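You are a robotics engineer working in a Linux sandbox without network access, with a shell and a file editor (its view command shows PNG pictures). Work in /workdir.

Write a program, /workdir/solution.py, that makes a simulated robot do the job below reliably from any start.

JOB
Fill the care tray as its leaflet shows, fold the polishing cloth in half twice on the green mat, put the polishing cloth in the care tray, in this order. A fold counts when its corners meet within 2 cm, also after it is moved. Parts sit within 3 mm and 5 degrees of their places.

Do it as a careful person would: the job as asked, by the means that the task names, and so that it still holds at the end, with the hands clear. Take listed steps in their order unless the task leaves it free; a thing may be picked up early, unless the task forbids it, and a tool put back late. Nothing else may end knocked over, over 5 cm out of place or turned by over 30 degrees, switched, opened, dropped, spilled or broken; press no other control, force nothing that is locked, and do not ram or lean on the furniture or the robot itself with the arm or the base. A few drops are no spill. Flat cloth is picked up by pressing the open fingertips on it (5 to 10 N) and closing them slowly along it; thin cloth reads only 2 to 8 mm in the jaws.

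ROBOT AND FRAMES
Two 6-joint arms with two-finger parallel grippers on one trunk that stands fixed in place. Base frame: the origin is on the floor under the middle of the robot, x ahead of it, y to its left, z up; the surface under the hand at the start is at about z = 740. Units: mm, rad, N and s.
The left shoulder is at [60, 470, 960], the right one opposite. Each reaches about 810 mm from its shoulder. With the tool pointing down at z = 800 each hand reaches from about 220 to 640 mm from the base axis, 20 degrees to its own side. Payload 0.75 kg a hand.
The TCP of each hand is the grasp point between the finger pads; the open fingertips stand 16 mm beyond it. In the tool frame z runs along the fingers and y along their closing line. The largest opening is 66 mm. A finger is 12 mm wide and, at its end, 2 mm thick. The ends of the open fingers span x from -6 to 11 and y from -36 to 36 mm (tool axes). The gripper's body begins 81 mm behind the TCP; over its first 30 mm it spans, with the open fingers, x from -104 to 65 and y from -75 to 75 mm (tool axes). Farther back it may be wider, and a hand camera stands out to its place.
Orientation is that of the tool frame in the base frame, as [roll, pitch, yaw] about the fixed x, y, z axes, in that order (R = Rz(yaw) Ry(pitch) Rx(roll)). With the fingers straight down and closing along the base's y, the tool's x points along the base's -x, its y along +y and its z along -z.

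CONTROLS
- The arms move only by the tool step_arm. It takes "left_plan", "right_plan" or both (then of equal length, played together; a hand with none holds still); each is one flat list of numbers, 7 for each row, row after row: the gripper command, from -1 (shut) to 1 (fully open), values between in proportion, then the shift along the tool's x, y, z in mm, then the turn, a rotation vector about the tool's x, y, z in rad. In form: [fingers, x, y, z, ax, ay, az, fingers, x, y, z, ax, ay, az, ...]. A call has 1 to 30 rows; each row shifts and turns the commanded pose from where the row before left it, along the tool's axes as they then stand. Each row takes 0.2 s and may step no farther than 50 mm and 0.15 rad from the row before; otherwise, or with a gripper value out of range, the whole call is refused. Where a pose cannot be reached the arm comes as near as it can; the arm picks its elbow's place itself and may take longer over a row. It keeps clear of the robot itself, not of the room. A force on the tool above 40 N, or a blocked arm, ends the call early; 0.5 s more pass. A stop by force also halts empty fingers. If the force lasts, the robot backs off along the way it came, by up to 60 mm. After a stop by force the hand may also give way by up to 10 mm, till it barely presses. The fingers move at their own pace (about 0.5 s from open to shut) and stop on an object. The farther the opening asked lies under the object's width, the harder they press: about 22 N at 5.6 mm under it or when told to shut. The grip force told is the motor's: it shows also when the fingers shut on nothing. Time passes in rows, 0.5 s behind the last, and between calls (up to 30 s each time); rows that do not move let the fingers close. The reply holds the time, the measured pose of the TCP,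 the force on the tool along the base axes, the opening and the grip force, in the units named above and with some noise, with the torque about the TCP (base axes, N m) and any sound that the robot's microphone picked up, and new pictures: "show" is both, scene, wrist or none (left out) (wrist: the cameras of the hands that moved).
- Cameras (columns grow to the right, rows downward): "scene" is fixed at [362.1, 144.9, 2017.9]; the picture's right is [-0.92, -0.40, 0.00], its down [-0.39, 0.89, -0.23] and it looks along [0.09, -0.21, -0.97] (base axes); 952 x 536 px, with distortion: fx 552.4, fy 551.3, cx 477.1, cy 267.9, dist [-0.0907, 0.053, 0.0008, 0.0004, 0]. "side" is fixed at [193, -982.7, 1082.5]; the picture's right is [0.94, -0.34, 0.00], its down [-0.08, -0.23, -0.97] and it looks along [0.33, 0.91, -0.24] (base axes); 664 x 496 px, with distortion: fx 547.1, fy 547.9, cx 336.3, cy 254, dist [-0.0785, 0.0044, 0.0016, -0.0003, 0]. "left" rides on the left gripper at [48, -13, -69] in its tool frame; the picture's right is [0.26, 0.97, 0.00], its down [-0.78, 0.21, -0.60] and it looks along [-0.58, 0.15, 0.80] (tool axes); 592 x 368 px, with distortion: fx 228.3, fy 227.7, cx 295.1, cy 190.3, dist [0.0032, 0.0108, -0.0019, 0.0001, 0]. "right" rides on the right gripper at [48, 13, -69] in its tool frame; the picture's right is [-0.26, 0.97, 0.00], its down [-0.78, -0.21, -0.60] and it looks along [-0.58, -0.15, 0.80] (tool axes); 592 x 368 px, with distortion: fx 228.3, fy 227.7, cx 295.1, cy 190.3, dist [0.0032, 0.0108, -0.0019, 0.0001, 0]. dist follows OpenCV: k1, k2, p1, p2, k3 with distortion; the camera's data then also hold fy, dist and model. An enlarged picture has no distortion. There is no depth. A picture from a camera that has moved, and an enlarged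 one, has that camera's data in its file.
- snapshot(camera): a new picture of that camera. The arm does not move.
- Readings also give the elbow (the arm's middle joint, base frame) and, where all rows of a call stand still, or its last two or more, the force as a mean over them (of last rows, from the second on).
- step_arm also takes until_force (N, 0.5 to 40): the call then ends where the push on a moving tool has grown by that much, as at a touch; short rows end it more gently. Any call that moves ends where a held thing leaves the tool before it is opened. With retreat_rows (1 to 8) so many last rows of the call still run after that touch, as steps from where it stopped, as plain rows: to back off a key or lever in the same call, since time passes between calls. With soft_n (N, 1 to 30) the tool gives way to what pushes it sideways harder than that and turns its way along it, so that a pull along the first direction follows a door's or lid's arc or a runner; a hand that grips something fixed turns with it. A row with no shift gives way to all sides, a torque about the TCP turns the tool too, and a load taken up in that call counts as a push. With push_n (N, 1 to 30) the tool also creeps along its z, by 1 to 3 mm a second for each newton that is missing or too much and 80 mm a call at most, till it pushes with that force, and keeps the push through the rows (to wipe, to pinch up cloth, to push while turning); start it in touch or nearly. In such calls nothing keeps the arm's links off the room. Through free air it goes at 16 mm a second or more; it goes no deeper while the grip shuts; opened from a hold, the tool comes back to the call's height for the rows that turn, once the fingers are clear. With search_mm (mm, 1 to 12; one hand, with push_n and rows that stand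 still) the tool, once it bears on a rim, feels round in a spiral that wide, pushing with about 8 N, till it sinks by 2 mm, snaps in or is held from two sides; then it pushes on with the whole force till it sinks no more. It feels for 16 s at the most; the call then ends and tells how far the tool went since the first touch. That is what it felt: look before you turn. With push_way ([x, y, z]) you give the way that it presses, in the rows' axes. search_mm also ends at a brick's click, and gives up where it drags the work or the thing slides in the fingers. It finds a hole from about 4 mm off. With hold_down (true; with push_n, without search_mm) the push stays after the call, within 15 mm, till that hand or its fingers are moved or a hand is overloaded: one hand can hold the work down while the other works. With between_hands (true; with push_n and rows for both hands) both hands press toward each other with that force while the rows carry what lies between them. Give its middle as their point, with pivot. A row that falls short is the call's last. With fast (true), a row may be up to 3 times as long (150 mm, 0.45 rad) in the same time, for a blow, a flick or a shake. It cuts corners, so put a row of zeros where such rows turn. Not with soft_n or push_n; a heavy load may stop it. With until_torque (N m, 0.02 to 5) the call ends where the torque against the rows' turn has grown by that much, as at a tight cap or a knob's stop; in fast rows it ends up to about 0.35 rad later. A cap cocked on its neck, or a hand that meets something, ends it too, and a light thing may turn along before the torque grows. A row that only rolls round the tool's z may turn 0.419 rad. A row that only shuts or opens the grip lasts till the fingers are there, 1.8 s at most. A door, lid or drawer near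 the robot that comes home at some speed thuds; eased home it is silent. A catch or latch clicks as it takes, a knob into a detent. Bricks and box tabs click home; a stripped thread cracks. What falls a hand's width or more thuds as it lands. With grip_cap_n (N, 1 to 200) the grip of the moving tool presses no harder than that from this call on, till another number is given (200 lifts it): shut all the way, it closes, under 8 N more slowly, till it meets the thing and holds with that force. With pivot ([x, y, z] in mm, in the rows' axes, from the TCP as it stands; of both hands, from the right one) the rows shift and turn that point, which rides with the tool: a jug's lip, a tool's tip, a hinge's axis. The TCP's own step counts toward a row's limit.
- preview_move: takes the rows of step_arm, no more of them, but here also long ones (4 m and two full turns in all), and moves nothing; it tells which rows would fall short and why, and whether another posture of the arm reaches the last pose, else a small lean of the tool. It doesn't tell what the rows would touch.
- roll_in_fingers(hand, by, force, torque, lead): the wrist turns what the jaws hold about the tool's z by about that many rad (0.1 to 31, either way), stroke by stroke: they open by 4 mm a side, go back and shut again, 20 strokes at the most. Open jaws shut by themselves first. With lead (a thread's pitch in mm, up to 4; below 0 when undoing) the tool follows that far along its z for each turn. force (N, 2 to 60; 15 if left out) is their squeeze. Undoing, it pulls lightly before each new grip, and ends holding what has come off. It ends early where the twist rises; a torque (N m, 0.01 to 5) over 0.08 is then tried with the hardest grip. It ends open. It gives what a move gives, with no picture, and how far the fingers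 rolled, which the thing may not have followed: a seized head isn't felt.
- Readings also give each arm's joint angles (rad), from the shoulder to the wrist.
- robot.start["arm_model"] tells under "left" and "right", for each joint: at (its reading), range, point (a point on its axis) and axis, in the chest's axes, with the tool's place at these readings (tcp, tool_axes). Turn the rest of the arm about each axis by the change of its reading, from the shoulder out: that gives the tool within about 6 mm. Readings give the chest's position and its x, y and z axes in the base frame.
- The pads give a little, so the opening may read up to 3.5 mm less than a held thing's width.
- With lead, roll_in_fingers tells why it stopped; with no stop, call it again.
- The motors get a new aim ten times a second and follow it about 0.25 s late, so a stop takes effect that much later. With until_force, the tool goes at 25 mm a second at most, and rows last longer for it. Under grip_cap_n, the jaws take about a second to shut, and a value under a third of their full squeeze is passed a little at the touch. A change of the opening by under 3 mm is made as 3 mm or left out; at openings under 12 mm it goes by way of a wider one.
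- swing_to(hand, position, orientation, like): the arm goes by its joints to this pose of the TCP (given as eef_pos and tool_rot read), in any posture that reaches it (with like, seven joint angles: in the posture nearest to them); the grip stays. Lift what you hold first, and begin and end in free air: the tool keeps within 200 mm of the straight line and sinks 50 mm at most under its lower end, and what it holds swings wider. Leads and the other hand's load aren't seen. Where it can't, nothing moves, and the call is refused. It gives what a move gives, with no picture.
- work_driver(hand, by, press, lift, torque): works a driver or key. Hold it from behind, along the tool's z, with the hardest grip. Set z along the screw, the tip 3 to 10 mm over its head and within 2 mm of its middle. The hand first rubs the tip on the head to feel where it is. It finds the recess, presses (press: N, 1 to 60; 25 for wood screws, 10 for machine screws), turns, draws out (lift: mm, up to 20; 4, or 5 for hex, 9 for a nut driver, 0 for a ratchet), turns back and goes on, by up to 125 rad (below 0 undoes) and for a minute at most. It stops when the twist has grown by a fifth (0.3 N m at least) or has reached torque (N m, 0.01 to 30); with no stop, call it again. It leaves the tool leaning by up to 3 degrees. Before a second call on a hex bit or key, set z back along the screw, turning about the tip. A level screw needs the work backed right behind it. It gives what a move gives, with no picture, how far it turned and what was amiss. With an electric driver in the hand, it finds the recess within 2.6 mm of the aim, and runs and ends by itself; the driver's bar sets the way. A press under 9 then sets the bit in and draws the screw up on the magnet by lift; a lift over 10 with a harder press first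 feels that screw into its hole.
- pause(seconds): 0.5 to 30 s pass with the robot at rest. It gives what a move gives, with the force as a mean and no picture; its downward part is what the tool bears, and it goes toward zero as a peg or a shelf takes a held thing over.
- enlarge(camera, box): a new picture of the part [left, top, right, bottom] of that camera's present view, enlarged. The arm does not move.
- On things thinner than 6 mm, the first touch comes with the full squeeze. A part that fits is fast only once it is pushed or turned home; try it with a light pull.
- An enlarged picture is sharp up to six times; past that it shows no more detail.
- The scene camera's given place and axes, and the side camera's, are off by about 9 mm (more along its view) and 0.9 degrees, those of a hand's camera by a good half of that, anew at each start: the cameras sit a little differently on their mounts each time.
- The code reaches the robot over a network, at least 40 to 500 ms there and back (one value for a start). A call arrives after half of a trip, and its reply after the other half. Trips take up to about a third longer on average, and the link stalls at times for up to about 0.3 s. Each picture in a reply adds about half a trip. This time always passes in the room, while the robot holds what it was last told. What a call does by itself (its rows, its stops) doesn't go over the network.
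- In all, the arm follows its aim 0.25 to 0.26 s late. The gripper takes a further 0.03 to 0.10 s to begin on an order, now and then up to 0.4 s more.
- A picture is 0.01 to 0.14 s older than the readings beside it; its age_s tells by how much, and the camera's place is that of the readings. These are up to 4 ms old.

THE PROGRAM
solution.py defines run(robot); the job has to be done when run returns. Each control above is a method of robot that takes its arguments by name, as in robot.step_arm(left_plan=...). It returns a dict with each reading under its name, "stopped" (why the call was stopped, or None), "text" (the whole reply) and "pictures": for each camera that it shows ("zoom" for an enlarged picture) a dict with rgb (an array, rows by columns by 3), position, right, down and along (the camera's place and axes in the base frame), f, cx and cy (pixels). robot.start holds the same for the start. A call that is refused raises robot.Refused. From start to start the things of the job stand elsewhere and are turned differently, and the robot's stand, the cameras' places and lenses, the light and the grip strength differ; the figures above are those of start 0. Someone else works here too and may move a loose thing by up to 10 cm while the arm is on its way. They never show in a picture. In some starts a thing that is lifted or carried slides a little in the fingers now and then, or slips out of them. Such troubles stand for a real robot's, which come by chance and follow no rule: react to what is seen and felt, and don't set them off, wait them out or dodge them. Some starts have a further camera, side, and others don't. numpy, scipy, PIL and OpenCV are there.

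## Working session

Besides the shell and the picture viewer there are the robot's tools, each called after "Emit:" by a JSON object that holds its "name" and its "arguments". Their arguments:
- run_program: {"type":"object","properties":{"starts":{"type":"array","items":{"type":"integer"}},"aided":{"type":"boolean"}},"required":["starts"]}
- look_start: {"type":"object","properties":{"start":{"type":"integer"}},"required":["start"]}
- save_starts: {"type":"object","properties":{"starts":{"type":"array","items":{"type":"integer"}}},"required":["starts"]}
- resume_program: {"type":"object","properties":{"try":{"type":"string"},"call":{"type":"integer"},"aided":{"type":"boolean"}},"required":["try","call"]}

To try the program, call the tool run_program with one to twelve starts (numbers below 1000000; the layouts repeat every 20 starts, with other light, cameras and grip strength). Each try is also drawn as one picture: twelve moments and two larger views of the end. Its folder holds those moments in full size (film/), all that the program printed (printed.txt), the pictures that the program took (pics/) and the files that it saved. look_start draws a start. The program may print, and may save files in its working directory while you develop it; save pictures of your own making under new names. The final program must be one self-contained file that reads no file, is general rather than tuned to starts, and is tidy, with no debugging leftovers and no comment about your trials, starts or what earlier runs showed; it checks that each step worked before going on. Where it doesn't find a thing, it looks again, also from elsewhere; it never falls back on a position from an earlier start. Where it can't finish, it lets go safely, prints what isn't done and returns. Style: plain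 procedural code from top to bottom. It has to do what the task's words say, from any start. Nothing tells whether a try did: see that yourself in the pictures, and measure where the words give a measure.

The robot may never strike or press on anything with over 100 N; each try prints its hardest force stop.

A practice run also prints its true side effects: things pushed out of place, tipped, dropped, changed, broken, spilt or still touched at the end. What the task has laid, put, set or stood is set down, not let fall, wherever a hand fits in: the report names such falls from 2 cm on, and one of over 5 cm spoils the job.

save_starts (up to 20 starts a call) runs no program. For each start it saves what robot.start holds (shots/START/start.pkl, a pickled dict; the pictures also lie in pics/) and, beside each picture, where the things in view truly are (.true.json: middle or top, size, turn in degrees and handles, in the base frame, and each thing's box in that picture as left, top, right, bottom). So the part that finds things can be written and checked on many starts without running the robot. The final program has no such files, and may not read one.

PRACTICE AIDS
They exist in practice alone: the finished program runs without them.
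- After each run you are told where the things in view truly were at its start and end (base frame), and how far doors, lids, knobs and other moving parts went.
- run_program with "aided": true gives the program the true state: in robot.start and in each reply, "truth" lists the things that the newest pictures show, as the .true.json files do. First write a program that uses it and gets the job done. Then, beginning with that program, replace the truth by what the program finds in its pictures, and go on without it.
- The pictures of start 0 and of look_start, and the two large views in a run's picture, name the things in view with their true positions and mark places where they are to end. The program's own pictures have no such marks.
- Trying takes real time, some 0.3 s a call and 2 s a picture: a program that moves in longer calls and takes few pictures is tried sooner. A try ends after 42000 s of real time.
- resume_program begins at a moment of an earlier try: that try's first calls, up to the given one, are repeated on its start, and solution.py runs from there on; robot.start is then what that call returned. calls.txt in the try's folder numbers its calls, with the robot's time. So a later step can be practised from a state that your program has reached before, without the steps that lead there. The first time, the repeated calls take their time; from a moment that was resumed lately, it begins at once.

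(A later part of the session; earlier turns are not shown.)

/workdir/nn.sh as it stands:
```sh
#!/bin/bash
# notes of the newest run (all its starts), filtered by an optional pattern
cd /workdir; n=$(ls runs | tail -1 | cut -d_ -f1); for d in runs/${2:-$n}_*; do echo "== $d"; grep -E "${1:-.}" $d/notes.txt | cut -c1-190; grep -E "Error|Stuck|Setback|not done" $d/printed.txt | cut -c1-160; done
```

```bash
cd /workdir && ./nn.sh "PIN|skews|HANG|FOLD1|SETBACK|FAKE|!!" | cut -c1-130
```

```text
== runs/134_start742
PIN l 43.5 19.5 0 off -5.1 -3.2 gaps 43.2 19.4 30.0 0 dz 0.3
PIN l 43.5 19.5 0 off -5.0 -9.7 gaps 42.9 18.1 1.9 24 dz 0.2
   !! 77 stopped in row 12 (right hand): the held thing left the tool; the commanded pose is now the measured one
PIN r 43.5 19.5 0 off 6.5 5.8 gaps 42.9 17.8 2.2 25 dz 0.2
   skews [12.6 -4.4] lengths [248. 246.]
   HANG near, far [118, 147, 134, 132]
   !! short 88 out of reach, approached as far as the arm can: row 4 (row 4: the arm would meet the robot's body; short by 5.0 mm 
FOLD1 gaps 34 12 [-30, 15, 0] [-1, 12, -2] top 756.0
== runs/134_start743
PIN l 43.5 19.5 0 off 4.3 6.1 gaps 43.2 19.2 2.4 26 dz 0.2
PIN r 43.5 19.5 0 off -3.8 -5.4 gaps 42.8 18.0 2.4 33 dz 0.0
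   skews [-0.4  7.7] lengths [255. 222.]
   HANG near, far [132, 132, 121, 124]
FOLD1 gaps 7 10 [-6, -4, -1] [-10, -2, -2] top 757.0
== runs/134_start744
PIN l 43.5 19.5 0 off -6.5 -6.6 gaps 43.2 19.1 2.0 29 dz 0.4
PIN r 43.5 19.5 0 off 3.7 4.0 gaps 42.9 20.0 2.0 31 dz 0.1
   skews [13.  -2.3] lengths [246. 251.]
   HANG near, far [108, 130, 133, 134]
   !! short 78 out of reach, approached as far as the arm can: row 4 (row 4: the arm would meet the robot's body; short by 7.0 mm 
FOLD1 gaps 28 12 [-24, 14, 0] [1, 12, -2] top 757.0
== runs/134_start746
PIN l 43.5 19.5 0 off 5.7 4.4 gaps 43.2 18.3 2.4 21 dz 0.2
PIN r 43.5 19.5 0 off -1.3 -1.9 gaps 43.2 18.6 1.8 33 dz 1.1
   skews [ 0.  -1.2] lengths [255. 248.]
   HANG near, far [133, 133, 125, 116]
   !! short 73 out of reach, approached as far as the arm can: row 3 (row 3: the arm would meet the robot's body; short by 6.0 mm 
   !! short 74 out of reach, approached as far as the arm can: row 1 (row 1: the arm would meet the robot's body; short by 19.0 mm
FOLD1 gaps 1 4 [-1, 0, -1] [3, 0, -2] top 752.0
== runs/134_start762
PIN l 43.5 19.5 2.5 off -4.7 -8.8 gaps 43.0 18.8 2.7 10 dz 0.1
PIN r 43.5 19.5 2.5 off 4.5 2.1 gaps 43.0 19.2 2.4 10 dz 0.5
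   skews [  1.2 -11.4] lengths [253. 254.]
   HANG near, far [133, 133, 148, 117]
FOLD1 gaps 14 32 [-1, 14, -2] [28, 15, -3] top 756.0
== runs/134_start763
   !! 60 stopped in row 9 (left hand): the held thing left the tool; the commanded pose is now the measured one
PIN l 43.5 19.5 2.5 off 4.6 5.0 gaps 42.9 18.6 2.7 11 dz 0.7
   !! 66 stopped in row 13 (right hand): the held thing left the tool; the commanded pose is now the measured one
PIN r 43.5 19.5 2.5 off -5.1 -4.8 gaps 42.9 19.4 1.9 32 dz 0.5
   skews [-2.3  9.6] lengths [249. 249.]
   HANG near, far [132, 132, 118, 144]
FOLD1 gaps 17 31 [-2, -17, 0] [-28, -13, 1] top 756.0
== runs/134_start764
PIN l 43.5 19.5 2.5 off -5.6 -5.3 gaps 43.1 19.2 2.5 8 dz 0.3
PIN r 43.5 19.5 2.5 off 6.4 6.7 gaps 43.1 18.3 2.2 26 dz -0.0
   skews [ 0.7 -1.1] lengths [256. 253.]
   HANG near, far [132, 132, 133, 132]
FOLD1 gaps 2 2 [0, 0, -2] [1, 1, -2] top 746.0
== runs/134_start766
PIN l 43.5 19.5 2.5 off 6.8 3.9 gaps 43.0 18.6 2.2 14 dz 0.0
PIN r 43.5 19.5 2.5 off -3.5 -4.3 gaps 42.8 19.2 2.5 10 dz 0.3
   skews [0.7 7.7] lengths [249. 229.]
   HANG near, far [113, 118, 121, 125]
FOLD1 gaps 10 6 [9, 4, -2] [5, 2, -2] top 770.0
```

```bash
cd /workdir && ls && wc -l s*.py && cat s6_cloth.py
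```

```text
__pycache__
a1.py
a2.py
a3.py
a4.py
a5.py
a6.py
a7.py
bak
bak104
bak105
bak106
bak108
bak116
bak121
bak126
bak128
bak133
build.sh
c1.py
c10.py
c11.py
c2.py
c3.py
c4.py
c5.py
c6.py
c7.py
c8.py
c9.py
cand_107.py
cand_126.py
cand_133.py
corn.pkl
cx.py
d1.py
d10.py
d100.py
d101.py
d102.py
d103.py
d103b.py
d104.py
d105.py
d106.py
d107.py
d108.py
d109.py
d11.py
d110.py
d111.py
d112.py
d113.py
d114.py
d115.py
d116.py
d117.py
d118.py
d119.py
d12.py
d120.py
d13.py
d14.py
d15.py
d16.py
d17.py
d18.py
d19.py
d2.py
d20.py
d21.py
d22.py
d23.py
d24.py
d25.py
d26.py
d27.py
d28.py
d29.py
d3.py
d30.py
d31.py
d32.py
d33.py
d34.py
d35.py
d36.py
d37.py
d38.py
d39.py
d4.py
d40.py
d41.py
d42.py
d43.py
d44.py
d45.py
d46.py
d47.py
d48.py
d49.py
d5.py
d50.py
d51.py
d52.py
d53.py
d54.py
d55.py
d56.py
d57.py
d58.py
d59.py
d6.py
d60.py
d61.py
d62.py
d63.py
d64.py
d65.py
d66.py
d67.py
d68.py
d7.py
d70.py
d71.py
d72.py
d73.py
d74.py
d75.py
d76.py
d77.py
d78.py
d79.py
d8.py
d80.py
d81.py
d82.py
d83.py
d84.py
d85.py
d86.py
d87.py
d88.py
d89.py
d9.py
d90.py
d91.py
d92.py
d93.py
d94.py
d95.py
d96.py
d97.py
d98.py
d99.py
dbf.py
dd.py
dd2.py
devhook.py
dh.py
dv.py
e1.py
e2.py
e3.py
ed.py
eq.py
eq2.py
eqc.py
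exp_common.py
ff.py
final.py
force.py
good_103.py
last.sh
mkck.py
montage.py
nn.sh
old_drag.txt
old_s4_096.txt
old_s5_078.txt
old_s5_096.txt
old_s6_055.txt
old_s6_058.txt
old_s6_062.txt
old_s6_068.txt
old_s6_069_drape.txt
old_s6_073.txt
old_s6_078.txt
old_s6_084.txt
old_s6_085.txt
old_s6_096.txt
only.py
p1.py
p10.py
p11.py
p12.py
p2.py
p3.py
pics
q1.py
q10.py
q11.py
q12.py
q13.py
q14.py
q15.py
q16.py
q17.py
q18.py
q18full.py
q19.py
q19full.py
q2.py
q20.py
q20full.py
q21.py
q21full.py
q22.py
q23.py
q24.py
q25.py
q26.py
q27.py
q28.py
q29.py
q3.py
q30.py
q31.py
q32.py
q4.py
q5.py
q6.py
q7.py
q8.py
q9.py
r1.py
r2.py
replay.py
rr.sh
runs
s0_head.py
s1_arm.py
s2_eye.py
s3_survey.py
s4_parts_eye.py
s5_parts.py
s6_cloth.py
s7_run.py
shots
side.sh
solution.py
ss.sh
start0
sv.sh
t1.py
t2.py
t3.py
t4.py
t88.sh
tt.sh
v
variant.txt
zz.sh
   158 s0_head.py
   221 s1_arm.py
   293 s2_eye.py
   165 s3_survey.py
   272 s4_parts_eye.py
   515 s5_parts.py
   522 s6_cloth.py
    45 s7_run.py
  2380 solution.py
  4571 total
# ---------------------------------------------------------------- seeing the cloth

def cloth_points(w, view, middle, half, step):
    """The points of a level grid that the cloth covers in this picture."""
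    grid = ground_grid(middle, half, step, bench_z(w) + CLOTH_TOP)
    patch = ndimage.binary_opening(is_cloth(w, view, grid), np.ones((3, 3)))
    return grid[ndimage.binary_fill_holes(largest_patch(ndimage.binary_closing(patch, iterations=round(5 / step))))]


def cloth_outline(w, middle, half):
    """The cloth within this part of the bench: its corners (near left, near right, far right, far left) and points."""
    view = look(w, "scene", ground_grid(middle, half, 20, middle[2]).reshape(-1, 3))
    points = cloth_points(w, view, middle, half, 0.7)
    if len(points) < 3000:
        raise Setback("the cloth was not found")
    yaw = wrap(np.radians(cv2.minAreaRect(points[:, :2].astype(np.float32))[2]), np.pi / 2)
    corners = np.array([points[(points @ heading(yaw + np.radians(angle))).argmax()] for angle in (135, -135, -45, 45)])
    note('   cloth', carry(np.linalg.inv(mat_pose(w)), corners)[:, :2].round().astype(int).tolist(), 'area', round(len(points) * 0.49 / 100))
    return corners, points


def see_cloth(w):
    """Find the whole cloth, with both hands out of the way."""
    for hand in HANDS:
        park(w, hand)
    points = cloth_points(w, look(w, "scene"), mat_pose(w)[:3, 3], (350, 600), 3)
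    if len(points) < 300:
        raise Setback("the cloth was not found")
    return cloth_outline(w, (points.min(0) + points.max(0)) / 2, np.ptp(points, axis=0)[:2] / 2 + 25)


def cloth_shape(w, corners, points):
    """How far the work on the cloth has come, going by its outline."""
    share = len(points) * 0.7 ** 2 / CLOTH_SIZE ** 2
    width = np.linalg.norm(corners[[0, 2]] - corners[[1, 3]], axis=1).mean() / CLOTH_SIZE
    depth = np.linalg.norm(corners[[0, 2]] - corners[[3, 1]], axis=1).mean() / CLOTH_SIZE
    in_tray = carry(np.linalg.inv(tray_pose(w)), points)
    if ((np.abs(in_tray[:, :2]) < np.add(TRAY_HALF, 3)).all(1) & (in_tray[:, 0] > INSERT_END - 10)).mean() > 0.97:
        return "in the tray" if 0.18 < share < 0.275 else "rumpled"
    if share > 0.8:
        return "flat"
    if 0.4 < share < 0.6 and width > 0.88 and depth < 0.62:
        return "folded once"
    if 0.18 < share < 0.34 and max(width, depth) < 0.65:
        return "folded twice"
    return "rumpled"


def check_unmoved(w, points):
    """Make sure that no cloth shows outside the place where it was seen."""
    grid = ground_grid((points.min(0) + points.max(0)) / 2, np.ptp(points, axis=0)[:2] / 2 + 50, 2, points[0, 2])
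    view = look(w, "scene", grid[::10, ::10].reshape(-1, 3))
    yellow = grid[ndimage.binary_opening(is_cloth(w, view, grid), np.ones((3, 3)))]
    outside = (cKDTree(points[::7]).query(yellow)[0] > 7).sum() * 2 ** 2
    note('   outside', outside)
    if outside > 600:
        raise Setback("the cloth has been moved")


def on_outline(points, spot, inward):
    """This spot, moved along `inward` onto the mat at the cloth's outermost edge."""
    near = points[np.abs((points - spot) @ np.cross(UP, inward)) < 10]
    return spot + inward * ((near - spot) @ inward).min() + UP * (MAT_TOP - CLOTH_TOP)


def leftward_of(w, corners):
    """The way across the twice folded cloth from its open side: as it was folded, unless it has been turned since."""
    seen = unit(corners[[0, 3]].mean(0) - corners[[1, 2]].mean(0))
    return w.leftward if seen @ w.leftward > 0.995 else seen


def open_corner(w, corners, points, inward):
    """A frame on the mat at the cloth's far right corner, with x pointing away along its right edge and y inward."""
    far, near = np.cross(inward, UP), points[np.linalg.norm(points - corners[2], axis=1) < 45]
    place = far * (near @ far).max() + inward * (near @ inward).min() + UP * (bench_z(w) + MAT_TOP)
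    return frame(place, np.c_[far, inward, UP])


def read_layers(w, view, corner):
    """Seen from outside, each layer's hem is a step from dark to bright, and the top layer's is the innermost.

    Returns the top layer's corner, and how far inward the next hem lies, both from the outermost corner."""
    local = ground_grid((-18, 20), (32, 36), 0.25, 5)
    xs, ys, grid = local[:, 0, 0], local[0, :, 1], carry(corner, local)
    cloth = largest_patch(ndimage.binary_opening(is_cloth(w, view, grid), iterations=4))
    shade = np.nan_to_num(colours_at(view, grid)[..., :2].mean(-1))
    sharp, soft = (ndimage.gaussian_filter(shade, (4, width), order=(0, 1)) for width in (1.6, 8))
    labels, _ = ndimage.label((sharp - soft > 0.01) & ndimage.binary_dilation(cloth, iterations=5))
    lengths = np.array([0] + [np.ptp(xs[rows]) for rows, _ in ndimage.find_objects(labels)])
    hems = lengths[labels] > 12
    innermost = np.where(hems, ys, -99).max(1)
    end = np.argmax(np.r_[(np.diff(innermost) < -2) & (xs[1:] > -30), True]) - 4
    if innermost[end] == -99 or cloth[-1].any() or cloth[:, 0].any():
        raise Setback("the cloth's corner is not where it was")
    outermost = np.array([xs[cloth.any(1)].max(), ys[cloth[xs > -25].any(0)].min()])
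    second = ys[hems[end - 20] & (ys < innermost[end - 20] - 3.5)].max(initial=outermost[1])
    return (xs[end], innermost[end] - 2.7) - outermost, max(0, second - 1.5 - outermost[1])


# ---------------------------------------------------------------- gripping the cloth

def can_follow(w, hand, poses, gap):
    """Whether the arm can pass through these poses with the hand's body clear of everything."""
    points = hand_points(gap)
    body = points[points[:, 2] < -20]
    steps = [(start, difference(end, start)) for start, end in zip(poses, poses[1:])]
    way = [nudged(start, step * share) for start, step in steps
           for share in np.linspace(0, 1, 2 + int(np.linalg.norm(step[:3]) / 15))]
    return (within_reach(w, hand, poses[0]) and all(reach_to_spare(w, hand, pose, True) > 12 for pose in way)
            and all(room_around(w, carry(pose, body)) > 7 for pose in way[::2]))


def pressing(w, hand, force):
    """The options for pressing down, and a little toward the shoulder, or the soft arm would skid outward."""
    pose = true_pose(w, hand)
    way = unit(-UP - 0.45 * heading(bearing(pose[:3, 3] - w.arms[hand].shoulder))) @ pose[:3, :3]
    return dict(push_n=force, push_way=[float(value) for value in way])


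def hover(w, hand, pose, opening):
    w.arms[hand].gap, above = opening, shifted(pose, UP * 18)
    if np.linalg.norm(difference(above, true_pose(w, hand))[:3]) > 8:
        travel(w, hand, above)


def land(w, hand, pose, drift=0.0):
    """Bring the hovering fingertips down on this pose till they touch, and again if they are off it.

    `drift` is how far forward the soft arm tends to land."""
    aim = shifted(pose, -drift * mat_pose(w)[:3, 0])
    for attempt in range(4):
        if attempt:
            glide(w, {hand: [shifted(true_pose(w, hand), UP * 35), shifted(aim, UP * 18)]}, 8)
        glide(w, {hand: [shifted(aim, UP * 7)]}, 4)
        glide(w, {hand: [shifted(aim, -UP * 5)]}, 3, until_force=4)
        miss = (true_pose(w, hand) - pose)[:3, 3] * [1, 1, 0]
        note('   land', hand, (miss @ pose[:3, :2]).round(1))
        if (np.abs(miss @ pose[:3, :2]) < (3.5, 2.2)).all():
            return
        aim = shifted(aim, -0.4 * miss)


def shut_on_cloth(w, hand, thinnest, thickest, force):
    """Ease the push, so that the fingers can slide, and shut them fully. Returns whether they hold the cloth."""
    arm = w.arms[hand]
    note('   closed', w.reading[hand + "_finger_gap"], round(w.reading[hand + '_finger_force']))
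    waiting = w.reading[hand + "_finger_gap"] * (w.reading[hand + "_finger_force"] < 5)
    set_gap(w, {hand: [waiting] * 3 + [0, 0]}, **pressing(w, hand, force))
    if w.reading[hand + "_finger_force"] < 15 or w.reading[hand + "_finger_gap"] > thickest:
        note('   weak', w.reading[hand + "_finger_gap"], w.reading[hand + "_finger_force"])
        set_gap(w, {hand: [w.reading[hand + "_finger_gap"] + 4.5, 0, 0]})
    note('   shut', w.reading[hand + "_finger_gap"], round(w.reading[hand + '_finger_force']))
    if not thinnest < w.reading[hand + "_finger_gap"] < thickest:
        set_gap(w, {hand: [30, 30]})
        return False
    arm.load, arm.trail = w.reading[hand + "_finger_gap"], [true_pose(w, hand)]
    return True


def pinch(w, hand, pose):
    """Press the open fingertips on flat cloth and close them slowly along it."""
    for opening in PINCH_OPENINGS:
        hover(w, hand, pose, opening)
        land(w, hand, pose, 1.2)
        gaps = [*closing(opening, 10.5), 0, 0]
        play(w, {hand: [true_pose(w, hand)] * len(gaps)}, {hand: gaps}, **pressing(w, hand, 9.0))
        if shut_on_cloth(w, hand, 1.2, 5.5, 1.0):
            return
    raise Setback(f"the {hand} hand did not get the cloth")


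def fingertips(w, hand, inward):
    """The outer and the inner fingertip."""
    tips = carry(true_pose(w, hand), [(0, side * w.reading[hand + "_finger_gap"] / 2, 0) for side in (1, -1)])
    return tips[np.argsort(tips @ inward)]


def rocked(pin, inward, axes, gap, climb):
    """The pose with the inner fingertip at `pin`, and by `climb` higher than the outer one."""
    tilt = turn(np.cross(inward, UP) * np.arcsin(climb / gap))
    return frame(pin - tilt @ inward * gap / 2, tilt @ axes)


def closing(first, last):
    """Openings from the first to the last, in steps that the gripper does not leave out."""
    return np.linspace(first, last, 1 + int((first - last) / 3.3))


def rock(w, hand, inward, floor, steps, force, ahead=0.0):
    """While pressing, close toward the inner fingertip, set `ahead` by so much, with the outer one at height `floor`.

    A step gives the opening and how much higher the inner tip is. Returns the height at which the outer tip ends."""
    outer, inner = fingertips(w, hand, inward)
    level = turn(np.cross(UP, inward) * np.arcsin(unit(inner - outer)[2])) @ true_pose(w, hand)[:3, :3]
    pin = np.r_[inner[:2], floor] + inward * ahead
    track = [rocked(pin + UP * climb, inward, level, gap, climb) for gap, climb in steps]
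    play(w, {hand: track}, {hand: [gap for gap, _ in steps]}, **pressing(w, hand, force))
    return fingertips(w, hand, inward)[0, 2]


def sweep(w, hand, inward, floor, thick, depth, lack):
    """Set the pin down by `lack` farther in, and close toward it. Toward the end it comes off the cloth.

    Each step makes up for the tilt that friction has left out. If the pin slides, it is set lower."""
    gaps = closing(depth + 2 * lack, 14.6)
    climbs = thick + np.interp(gaps, (14.6, 18, 25), (2.5, 0.7, -0.2))
    rock(w, hand, inward, floor, [(gaps[0], TIP_CLEAR)] + [(gaps[0], climbs[0])] * 3, 9.0, lack)
    for step in range(1, len(gaps)):
        pin = fingertips(w, hand, inward)[1]
        rock(w, hand, inward, floor, [(gaps[k], climbs[k]) for k in (step - 1, step, step)], 9.0)
        note('   step', round(gaps[step]), ((fingertips(w, hand, inward) - pin) @ inward).round(1), np.diff(fingertips(w, hand, inward)[:, 2]).round(1), round(climbs[step], 1), (fingertips(w, hand, inward)[0, 2] - floor).round(1), w.reading[hand + '_force'])
        if (pin - fingertips(w, hand, inward)[1]) @ inward > 1:
            climbs -= 0.3


def scoop_pose(edge, inward, axes, layers, opening):
    """The pose in which a scoop at this point of the lowest layer's edge begins, with the inner fingertip down."""
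    pin = edge + inward * (SCOOP_DEPTHS[layers] + 3.5) + UP * LAYER * layers
    return rocked(pin, inward, axes, opening, LAYER * layers - 2.5)


def scoop(w, hand, points, edge, inward, axes, layers, opening):
    """Take all layers at their edge, and lift it a little.

    The inner fingertip feels how thick they are. The outer one slides along the mat up to them.
    Then the inner one pins them, so that they rise into a ridge, and comes off before the fingers shut on that."""
    hover(w, hand, scoop_pose(edge, inward, axes, layers, opening), opening)
    check_unmoved(w, points)
    land(w, hand, scoop_pose(edge, inward, axes, layers, opening))
    _where = lambda tag: note('  ', tag, ((fingertips(w, hand, inward) - edge) @ inward).round(1), (fingertips(w, hand, inward)[:, 2] - bench_z(w) - MAT_TOP).round(1), w.reading[hand + '_force'][2]) or _close(w, hand)
    set_gap(w, {hand: [opening] * 5}, **pressing(w, hand, 3.5))
    _where('felt')
    top, thick, depth = fingertips(w, hand, inward)[1, 2], LAYER * layers, SCOOP_DEPTHS[layers]
    floor = rock(w, hand, inward, top - thick, [(gap, TIP_CLEAR) for gap in [*closing(opening, depth), depth]], 3.5)
    thick = (thick + np.clip(top - floor, 0.5 * thick, 1.6 * thick)) / 2
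    _where(f'jog {top - floor:.1f}')
< truncated lines 512-540 >
..._pose(w, hand)  # DEV
    goal, stroke = true_pose(w, hand)[:3, 3] + shift, shift + 4 * unit(shift) + 2 * mat_pose(w)[:3, 0]
    for _ in range(3):
        glide(w, {hand: [shifted(true_pose(w, hand), stroke)]}, 3, **pressing(w, hand, 2.0))
        note('   drawn', shift[:2].round(), (true_pose(w, hand) - first)[:3, 3].round(1), 'z', round(first[2, 3] - bench_z(w) - MAT_TOP, 1))
        stroke = (goal - true_pose(w, hand)[:3, 3]) * [1, 1, 0]
        if stroke @ unit(shift) < 2.5:
            break
    glide(w, {hand: [shifted(true_pose(w, hand), UP * 30)]}, 8)


def release(w, paths, opening):
    """Open the fingers only a little, so that the layers stay, and take them away through these poses."""
    set_gap(w, {hand: np.linspace(opening / 2.7, opening, 4) for hand in paths})
    glide(w, paths, 12)


def put_cloth_back(w):
    """Each hand that still holds the cloth goes back the way that it came, and lets go."""
    holders = [hand for hand in HANDS if w.arms[hand].load and not w.arms[hand].holds]
    if holders:
        trails = {hand: w.arms[hand].trail for hand in holders}
        count = min(len(trail) for trail in trails.values())
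        ways = {hand: trail[::-1][:count - 1] + [shifted(trail[0], UP * 5)] for hand, trail in trails.items()}
        try:
            glide(w, ways, 12)
        finally:
            release(w, {hand: [true_pose(w, hand) @ frame(UP * -40)] for hand in holders}, 26)


# ---------------------------------------------------------------- folding

def first_way(w, hand, grip, offset):
    """The price of the least leaning poses by which a hand takes its end of the middle line to the front, and these."""
    side, half = SIDE[hand], CLOTH_SIZE / 2 - PINCH_INSET + 4.5
    for price, first, last in sorted((abs(first - 20) + abs(last - 20) + abs(first - last), first, last)
                                     for first in range(16, 45, 4) for last in range(4, 29, 4)):
        poses = [grip @ frame(0, turn([0, -np.radians(first), 0]))]
        for x, z, tilt, slack in FIRST_FOLD:
            lean = np.radians(np.interp(x, (-60, 10), (last, first)))
            axes = turn([0, -np.radians(tilt), 0]) @ hand_axes(-side * np.pi / 2, lean)
            poses.append(mat_pose(w) @ frame(offset + (x, side * (half - slack), z), axes))
        poses.insert(-1, poses[-2] @ frame(UP * -35))
        if can_follow(w, hand, poses, 30):
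            return price, poses
    return np.inf, None


def plan_first_fold(w, corners):
    """Each hand's poses for the first fold, placed so that the later steps are within reach too."""
    middles = {hand: corners[ENDS[hand]].mean(0) for hand in HANDS}
    across, leftward = unit(middles["left"] - middles["right"]), mat_pose(w)[:3, 1]
    grips = {hand: frame(middles[hand] - side * PINCH_INSET * across, hand_axes(bearing(-side * across)))
             for hand, side in SIDE.items()}
    best = (np.inf, None)
    for shift in (10, 20, 0, -10, -20):
        offset = np.array([max(-10, NEAREST_CREASE - w.state[0] - FIRST_FOLD[-2][0]), shift, 0])
        middle = carry(mat_pose(w), offset + (FIRST_FOLD[-2][0] + 56, 0, MAT_TOP))
        later = second_way(w, middle + leftward * CLOTH_SIZE / 2, -leftward, CLOTH_SIZE)[0]
        later += 2 * np.degrees(stowing_way(w, middle - leftward * CLOTH_SIZE / 2, leftward, 0, SCOOP_OPENING)[0])
        if later < best[0]:
            ways = {hand: first_way(w, hand, grips[hand], offset) for hand in HANDS}
            price = later + sum(price for price, _ in ways.values()) + abs(shift - 14) / 2
            note('   plan', offset, round(later, 1), [price for price, _ in ways.values()])
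            best = min(best, (price, {hand: poses for hand, (_, poses) in ways.items()}), key=lambda plan: plan[0])
    if best[1] is None:
        raise Stuck("the cloth is out of reach")
    return best[1]


def find_skews(w, corners):
    """Each hand that has not pinched midway between its two corners, and how much nearer than that it holds."""
    far = unit(corners[[3, 2]].mean(0) - corners[[0, 1]].mean(0))
    drawn_in, _ = cloth_outline(w, corners.mean(0), (175, 175))
    skews = {hand: (drawn_in[ENDS[hand]].mean(0) - true_pose(w, hand)[:3, 3]) @ far for hand in HANDS}
    note('   skews', np.round(list(skews.values()), 1), 'lengths', ((drawn_in[[3, 2]] - drawn_in[[0, 1]]) @ far).round())
    in_view = {hand: np.ptp(drawn_in[ENDS[hand]] @ far) > 0.75 * CLOTH_SIZE for hand in HANDS}
    return {hand: skew for hand, skew in skews.items() if in_view[hand] and not -5 < skew < 6.5}


def fold_first(w, corners, points):
    """Pinch both ends of the middle line, lift till the halves hang together, and lay them down toward the robot."""
    ways = plan_first_fold(w, corners)
    for hand in HANDS:
        hover(w, hand, ways[hand][0], PINCH_OPENINGS[0])
    check_unmoved(w, points)
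    for hand in HANDS:
        pinch(w, hand, ways[hand][0])
    w.skews = find_skews(w, corners)
    glide(w, {hand: [shifted(true_pose(w, hand), UP * 90), ways[hand][1]] for hand in HANDS}, 15)
    note('   hang', np.linalg.norm((true_pose(w, 'left') - true_pose(w, 'right'))[:3, 3]).round(1), [w.reading[h + k] for h in HANDS for k in ('_finger_gap', '_finger_force')])
    _hang(w)
    glide(w, {hand: ways[hand][1:6] for hand in HANDS}, 12)
    glide(w, {hand: ways[hand][6:7] for hand in HANDS})
    release(w, {hand: [true_pose(w, hand) @ frame(UP * -35), ways[hand][-1]] for hand in HANDS}, 22)


def even_fold(w):
    """Where a pinch was off the middle and the outline shows it, slide the upper half into line with the lower one."""
    for hand, skew in w.skews.items():
        corners, points = see_cloth(w)
        crease, (near, end) = corners[0] - corners[1], corners[ENDS[hand]]
        far = unit(end - near)
        flare = np.ptp(points @ unit(crease)) - np.linalg.norm(crease)
        shown = max(flare, (end - near) @ far - CLOTH_SIZE / 2)
        note('EVEN', hand, 'skew', round(skew, 1), 'flare', round(flare, 1), 'depth', round((end - near) @ far))
        if shown > 8:
            inward, (gain, depth) = SIDE[hand] * np.cross(far, UP), (-3.1, 62) if skew > 0 else (2.2, 80)
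            spot = near + depth * far + 28 * inward + UP * (MAT_TOP - CLOTH_TOP)
            pose = leaning_to_reach(w, hand, frame(spot), 0, bearing(spot - w.arms[hand].shoulder), 0)
            drag(w, hand, pose, gain * min(abs(skew), shown) * (far + 0.23 * inward))
            _x = see_cloth(w), _judge(w, 'FOLD1')


def folding_poses(goal, inward, lean, tilt):
    """Poses that carry the gripped edge over to the point `goal` of the other one. The last two unroll the hem.

    The hem lands farther from a tilted hand; from a leaning one less far, and more to the front."""
    steps = [(239, 40, 0.15), (199, 78, 0.35), (149, 105, 0.55), (96, 72, 0.8), (46, 18, 1), (25, 38, 1), (10, 53, 1)]
    yaw = bearing(inward) + np.pi / 2
    goal = goal + (inward * (lean - tilt) - heading(yaw) * lean) / 4
    return [frame(goal - back * inward + UP * z, hand_axes(yaw, *np.radians([lean, -tilt * share])))
            for back, z, share in steps]


def second_way(w, edge, inward, length):
    """The best way to fold this edge of the strip over: price, hand, lean, tilt, and how far to pull it back first."""
    choices = [("left", tilt, pull) for tilt in range(0, 37, 6) for pull in (0, 30, 60, 90)]
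    choices += [("right", tilt, 0) for tilt in (-12, 0, 12)]
    ways = [(1.5 * lean + abs(tilt + 12) + pull / 10, hand, lean, tilt, pull)
            for lean in range(0, 31, 6) for hand, tilt, pull in choices]
    for price, hand, lean, tilt, pull in sorted(ways):
        axes, goal = hand_axes(bearing(inward) + np.pi / 2, np.radians(lean)), edge + (length - pull) * inward
        first = scoop_pose(edge, inward, axes, 2, SCOOP_OPENING)
        last = rocked(edge + inward * 40, inward, axes, 14.6, 4.5)
        swept = carry(frame(edge - inward * pull + UP * 10, first[:3, :3]), [(x, 0, 0) for x in range(-80, 81, 20)])
        if pull and not (within_reach(w, "right", frame(goal, hand_axes(0.0))) and room_around(w, swept) > 10):
            continue
        if can_follow(w, hand, [first, last] + folding_poses(goal, inward, lean, tilt), 50):
            return price, hand, lean, tilt, pull
    return np.inf, None, 0, 0, 0


def fold_second(w, corners, points):
    """Scoop up the middle of the left edge, both layers, and carry it over to the right one."""
    inward = unit(corners[2] - corners[3])
    edge = on_outline(points, corners[[0, 3]].mean(0), inward)
    goal = on_outline(points, corners[[1, 2]].mean(0), -inward)
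    _, hand, lean, tilt, pull = second_way(w, edge, inward, (goal - edge) @ inward)
    if hand is None:
        raise Stuck("the folded cloth is out of reach")
    note('fold 2:', hand, 'lean', lean, 'tilt', tilt, 'pull', pull, 'length', round((goal - edge) @ inward))
    scoop(w, hand, points, edge, inward, hand_axes(bearing(inward) + np.pi / 2, np.radians(lean)), 2, SCOOP_OPENING)
    thin = w.reading[hand + "_finger_gap"] < 3.6
    if thin and not w.scooped_again:
        w.scooped_again = True
        raise Setback(f"the {hand} hand may hold only the upper layer")
    aside = (true_pose(w, hand)[:3, 3] - edge) @ np.cross(UP, inward)
    if pull:
        raised = shifted(true_pose(w, hand), UP * 22)
        glide(w, {hand: [raised, shifted(raised, -inward * pull)]}, 10)
        corners, points = cloth_outline(w, goal - inward * (pull + 40), (100, 90))
        inward = unit((corners[[1, 2]].mean(0) + aside * np.cross(UP, inward) - true_pose(w, hand)[:3, 3]) * [1, 1, 0])
        before = goal  # DEV
        goal = on_outline(points, corners[[1, 2]].mean(0), -inward)
        note('   pulled', (goal - before).round(), 'yaw', np.degrees(bearing(inward)).round(1), 'taut', ((goal - true_pose(w, hand)[:3, 3]) @ inward).round(1)); _judge(w, 'FOLD1')
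    w.lower_edge, w.lower_corner, w.leftward, w.overhang = goal, corners[2], -inward, None
    poses = folding_poses(goal + aside * np.cross(UP, inward) - 10 * thin * inward, inward, lean, tilt)
    glide(w, {hand: poses[:-2]}, 12)
    note('   laid', (true_pose(w, hand) - poses[-3])[:3, 3].round(), w.reading[hand + '_finger_gap'])
    set_gap(w, {hand: np.linspace(12, 32, 4)})
    glide(w, {hand: poses[-2:]}, 12)


def square_cloth(w):
    """Look at the four corners from close by. If they lie apart, slide the upper two toward the lower two."""
    corners, points = see_cloth(w)
    unmoved = np.linalg.norm(w.lower_edge + 75 * w.leftward - corners.mean(0)) < 25
    if w.overhang is None:
        outermost = on_outline(points, w.lower_edge, w.leftward) if unmoved else w.lower_edge
        w.overhang = np.clip((w.lower_edge - outermost) @ w.leftward, -3, 30)
    overhang = max(0, w.overhang, unmoved * ((w.lower_corner - corners[2]) @ w.leftward + 1))
    for enough in (13, 16, 18, 20, np.inf):
        corner = open_corner(w, corners, points, leftward_of(w, corners))
        if enough > 13: _judge(w, f'FOLD2 sq{enough}')  # DEV
        w.arms["right"].gap = OPEN
        travel(w, "right", leaning_to_reach(w, "right", corner, (-22, 15, 50), np.pi / 2, OPEN))
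        view = look(w, "right", carry(corner, [(x, y, z) for x in (-60, 14) for y in (-16, 56) for z in (0, 12)]))
        _keep_corner(w, view, corner, enough)
        top, second = read_layers(w, view, corner)
        short, beyond = top[1] - overhang, overhang - second
        apart = np.hypot(top[0], max(short, beyond + 4))
        shift = np.array([max(0, -8 - top[0]), min(1 + (beyond - short) / 2, np.inf if beyond > 12 else 0), 0])
        note('   layers', top, round(second, 1), 'overhang', round(overhang, 1), 'shift', shift[:2].round(), 'apart', round(apart, 1))
        if apart < enough or np.linalg.norm(shift) < 3.5:
            break
        pose = leaning_to_reach(w, "right", corner, (top[0] - 28, top[1] + 25, 0), 0, 0)
        drag(w, "right", pose, corner[:3, :3] @ shift)
        overhang = max(0, overhang - max(0, shift[1])) + max(0, -0.7 * shift[1] - second)
        w.overhang -= max(0.15 * shift[1], shift[1])
        corners, points = see_cloth(w)
    if apart > 20:
        print("The cloth's corners could not be brought within 2 cm of each other.")


def stowing_way(w, edge, inward, aside, opening):
    """The least lean with which the right hand can take the folded cloth to the bay, and its poses."""
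    yaw = bearing(inward) - np.pi / 2
    lifts = [(45, 45, 12), (65, 100, 15), (60, 160, 15)]
    steps = [(63, 160, 15), (66, 112, 17), (36, 82, 20), (-1, 62, 22), (-33, 48, 22)]
    for lean in np.radians([0, 6, 12, 18, 24, 30, 38]):
        poses = [scoop_pose(edge, inward, hand_axes(yaw, lean), 4, opening)]
        poses += [frame(edge + along * inward + UP * z, hand_axes(yaw, lean, np.radians(tilt)))
                  for along, z, tilt in lifts]
        poses += [tray_pose(w) @ frame((BAY_MIDDLE + aside, y, TRAY_FLOOR + z), hand_axes(0, lean, np.radians(tilt)))
                  for y, z, tilt in steps]
        if can_follow(w, "right", poses[:4], opening) and can_follow(w, "right", poses[3:], 32):
            return lean, poses
    return np.inf, None


def stow_cloth(w, corners, points):
    """Scoop up all four layers at their open side, let them hang over the bay and lay them down in it."""
    hand, inward = "right", leftward_of(w, corners)
    edge = on_outline(points, corners[[1, 2]].mean(0) + np.cross(inward, UP), inward) + w.overhang * inward
    opening, aside = min(OPEN, SCOOP_OPENING + max(0, w.overhang - 3)), (edge - corners.mean(0)) @ np.cross(inward, UP)
    see_tray(w)
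    lean, poses = stowing_way(w, edge, inward, aside, opening)
    if poses is None:
        raise Stuck("the folded cloth is out of reach")
    note('carry: lean', np.degrees(lean).round(), 'overhang', round(w.overhang, 1))
    planned = tray_pose(w)
    scoop(w, hand, points, edge, inward, hand_axes(bearing(inward) - np.pi / 2, lean), 4, opening)
    glide(w, {hand: poses[1:4]}, 15)
    track_tray(w)
    note('   tray', difference(tray_pose(w), planned)[[0, 1, 5]] * [1, 1, 57])
    poses = [tray_pose(w) @ np.linalg.inv(planned) @ pose for pose in poses]
    glide(w, {hand: poses[4:5]}, 15)
    note('   over', w.reading[hand + '_finger_gap'])
    glide(w, {hand: poses[5:]}, 10)
    release(w, {hand: [true_pose(w, hand) @ frame(UP * -60)]}, 32)


def change_cloth(w, work, before, after):
    """Do this work on the cloth, if it has the shape for it, and see what has come of it."""
    corners, points = see_cloth(w)
    if cloth_shape(w, corners, points) == before:
        try:
            work(w, corners, points)
        finally:
            put_cloth_back(w)
        corners, points = see_cloth(w)
    shape = cloth_shape(w, corners, points)
    _judge(w, {'folded once': 'FOLD1', 'folded twice': 'FOLD2', 'in the tray': 'BAY'}[after])
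    if shape == before:
        raise Setback(f"the cloth is still {before}")
    if shape != after:
        raise Stuck(f"the cloth is {shape} instead of {after}")
```

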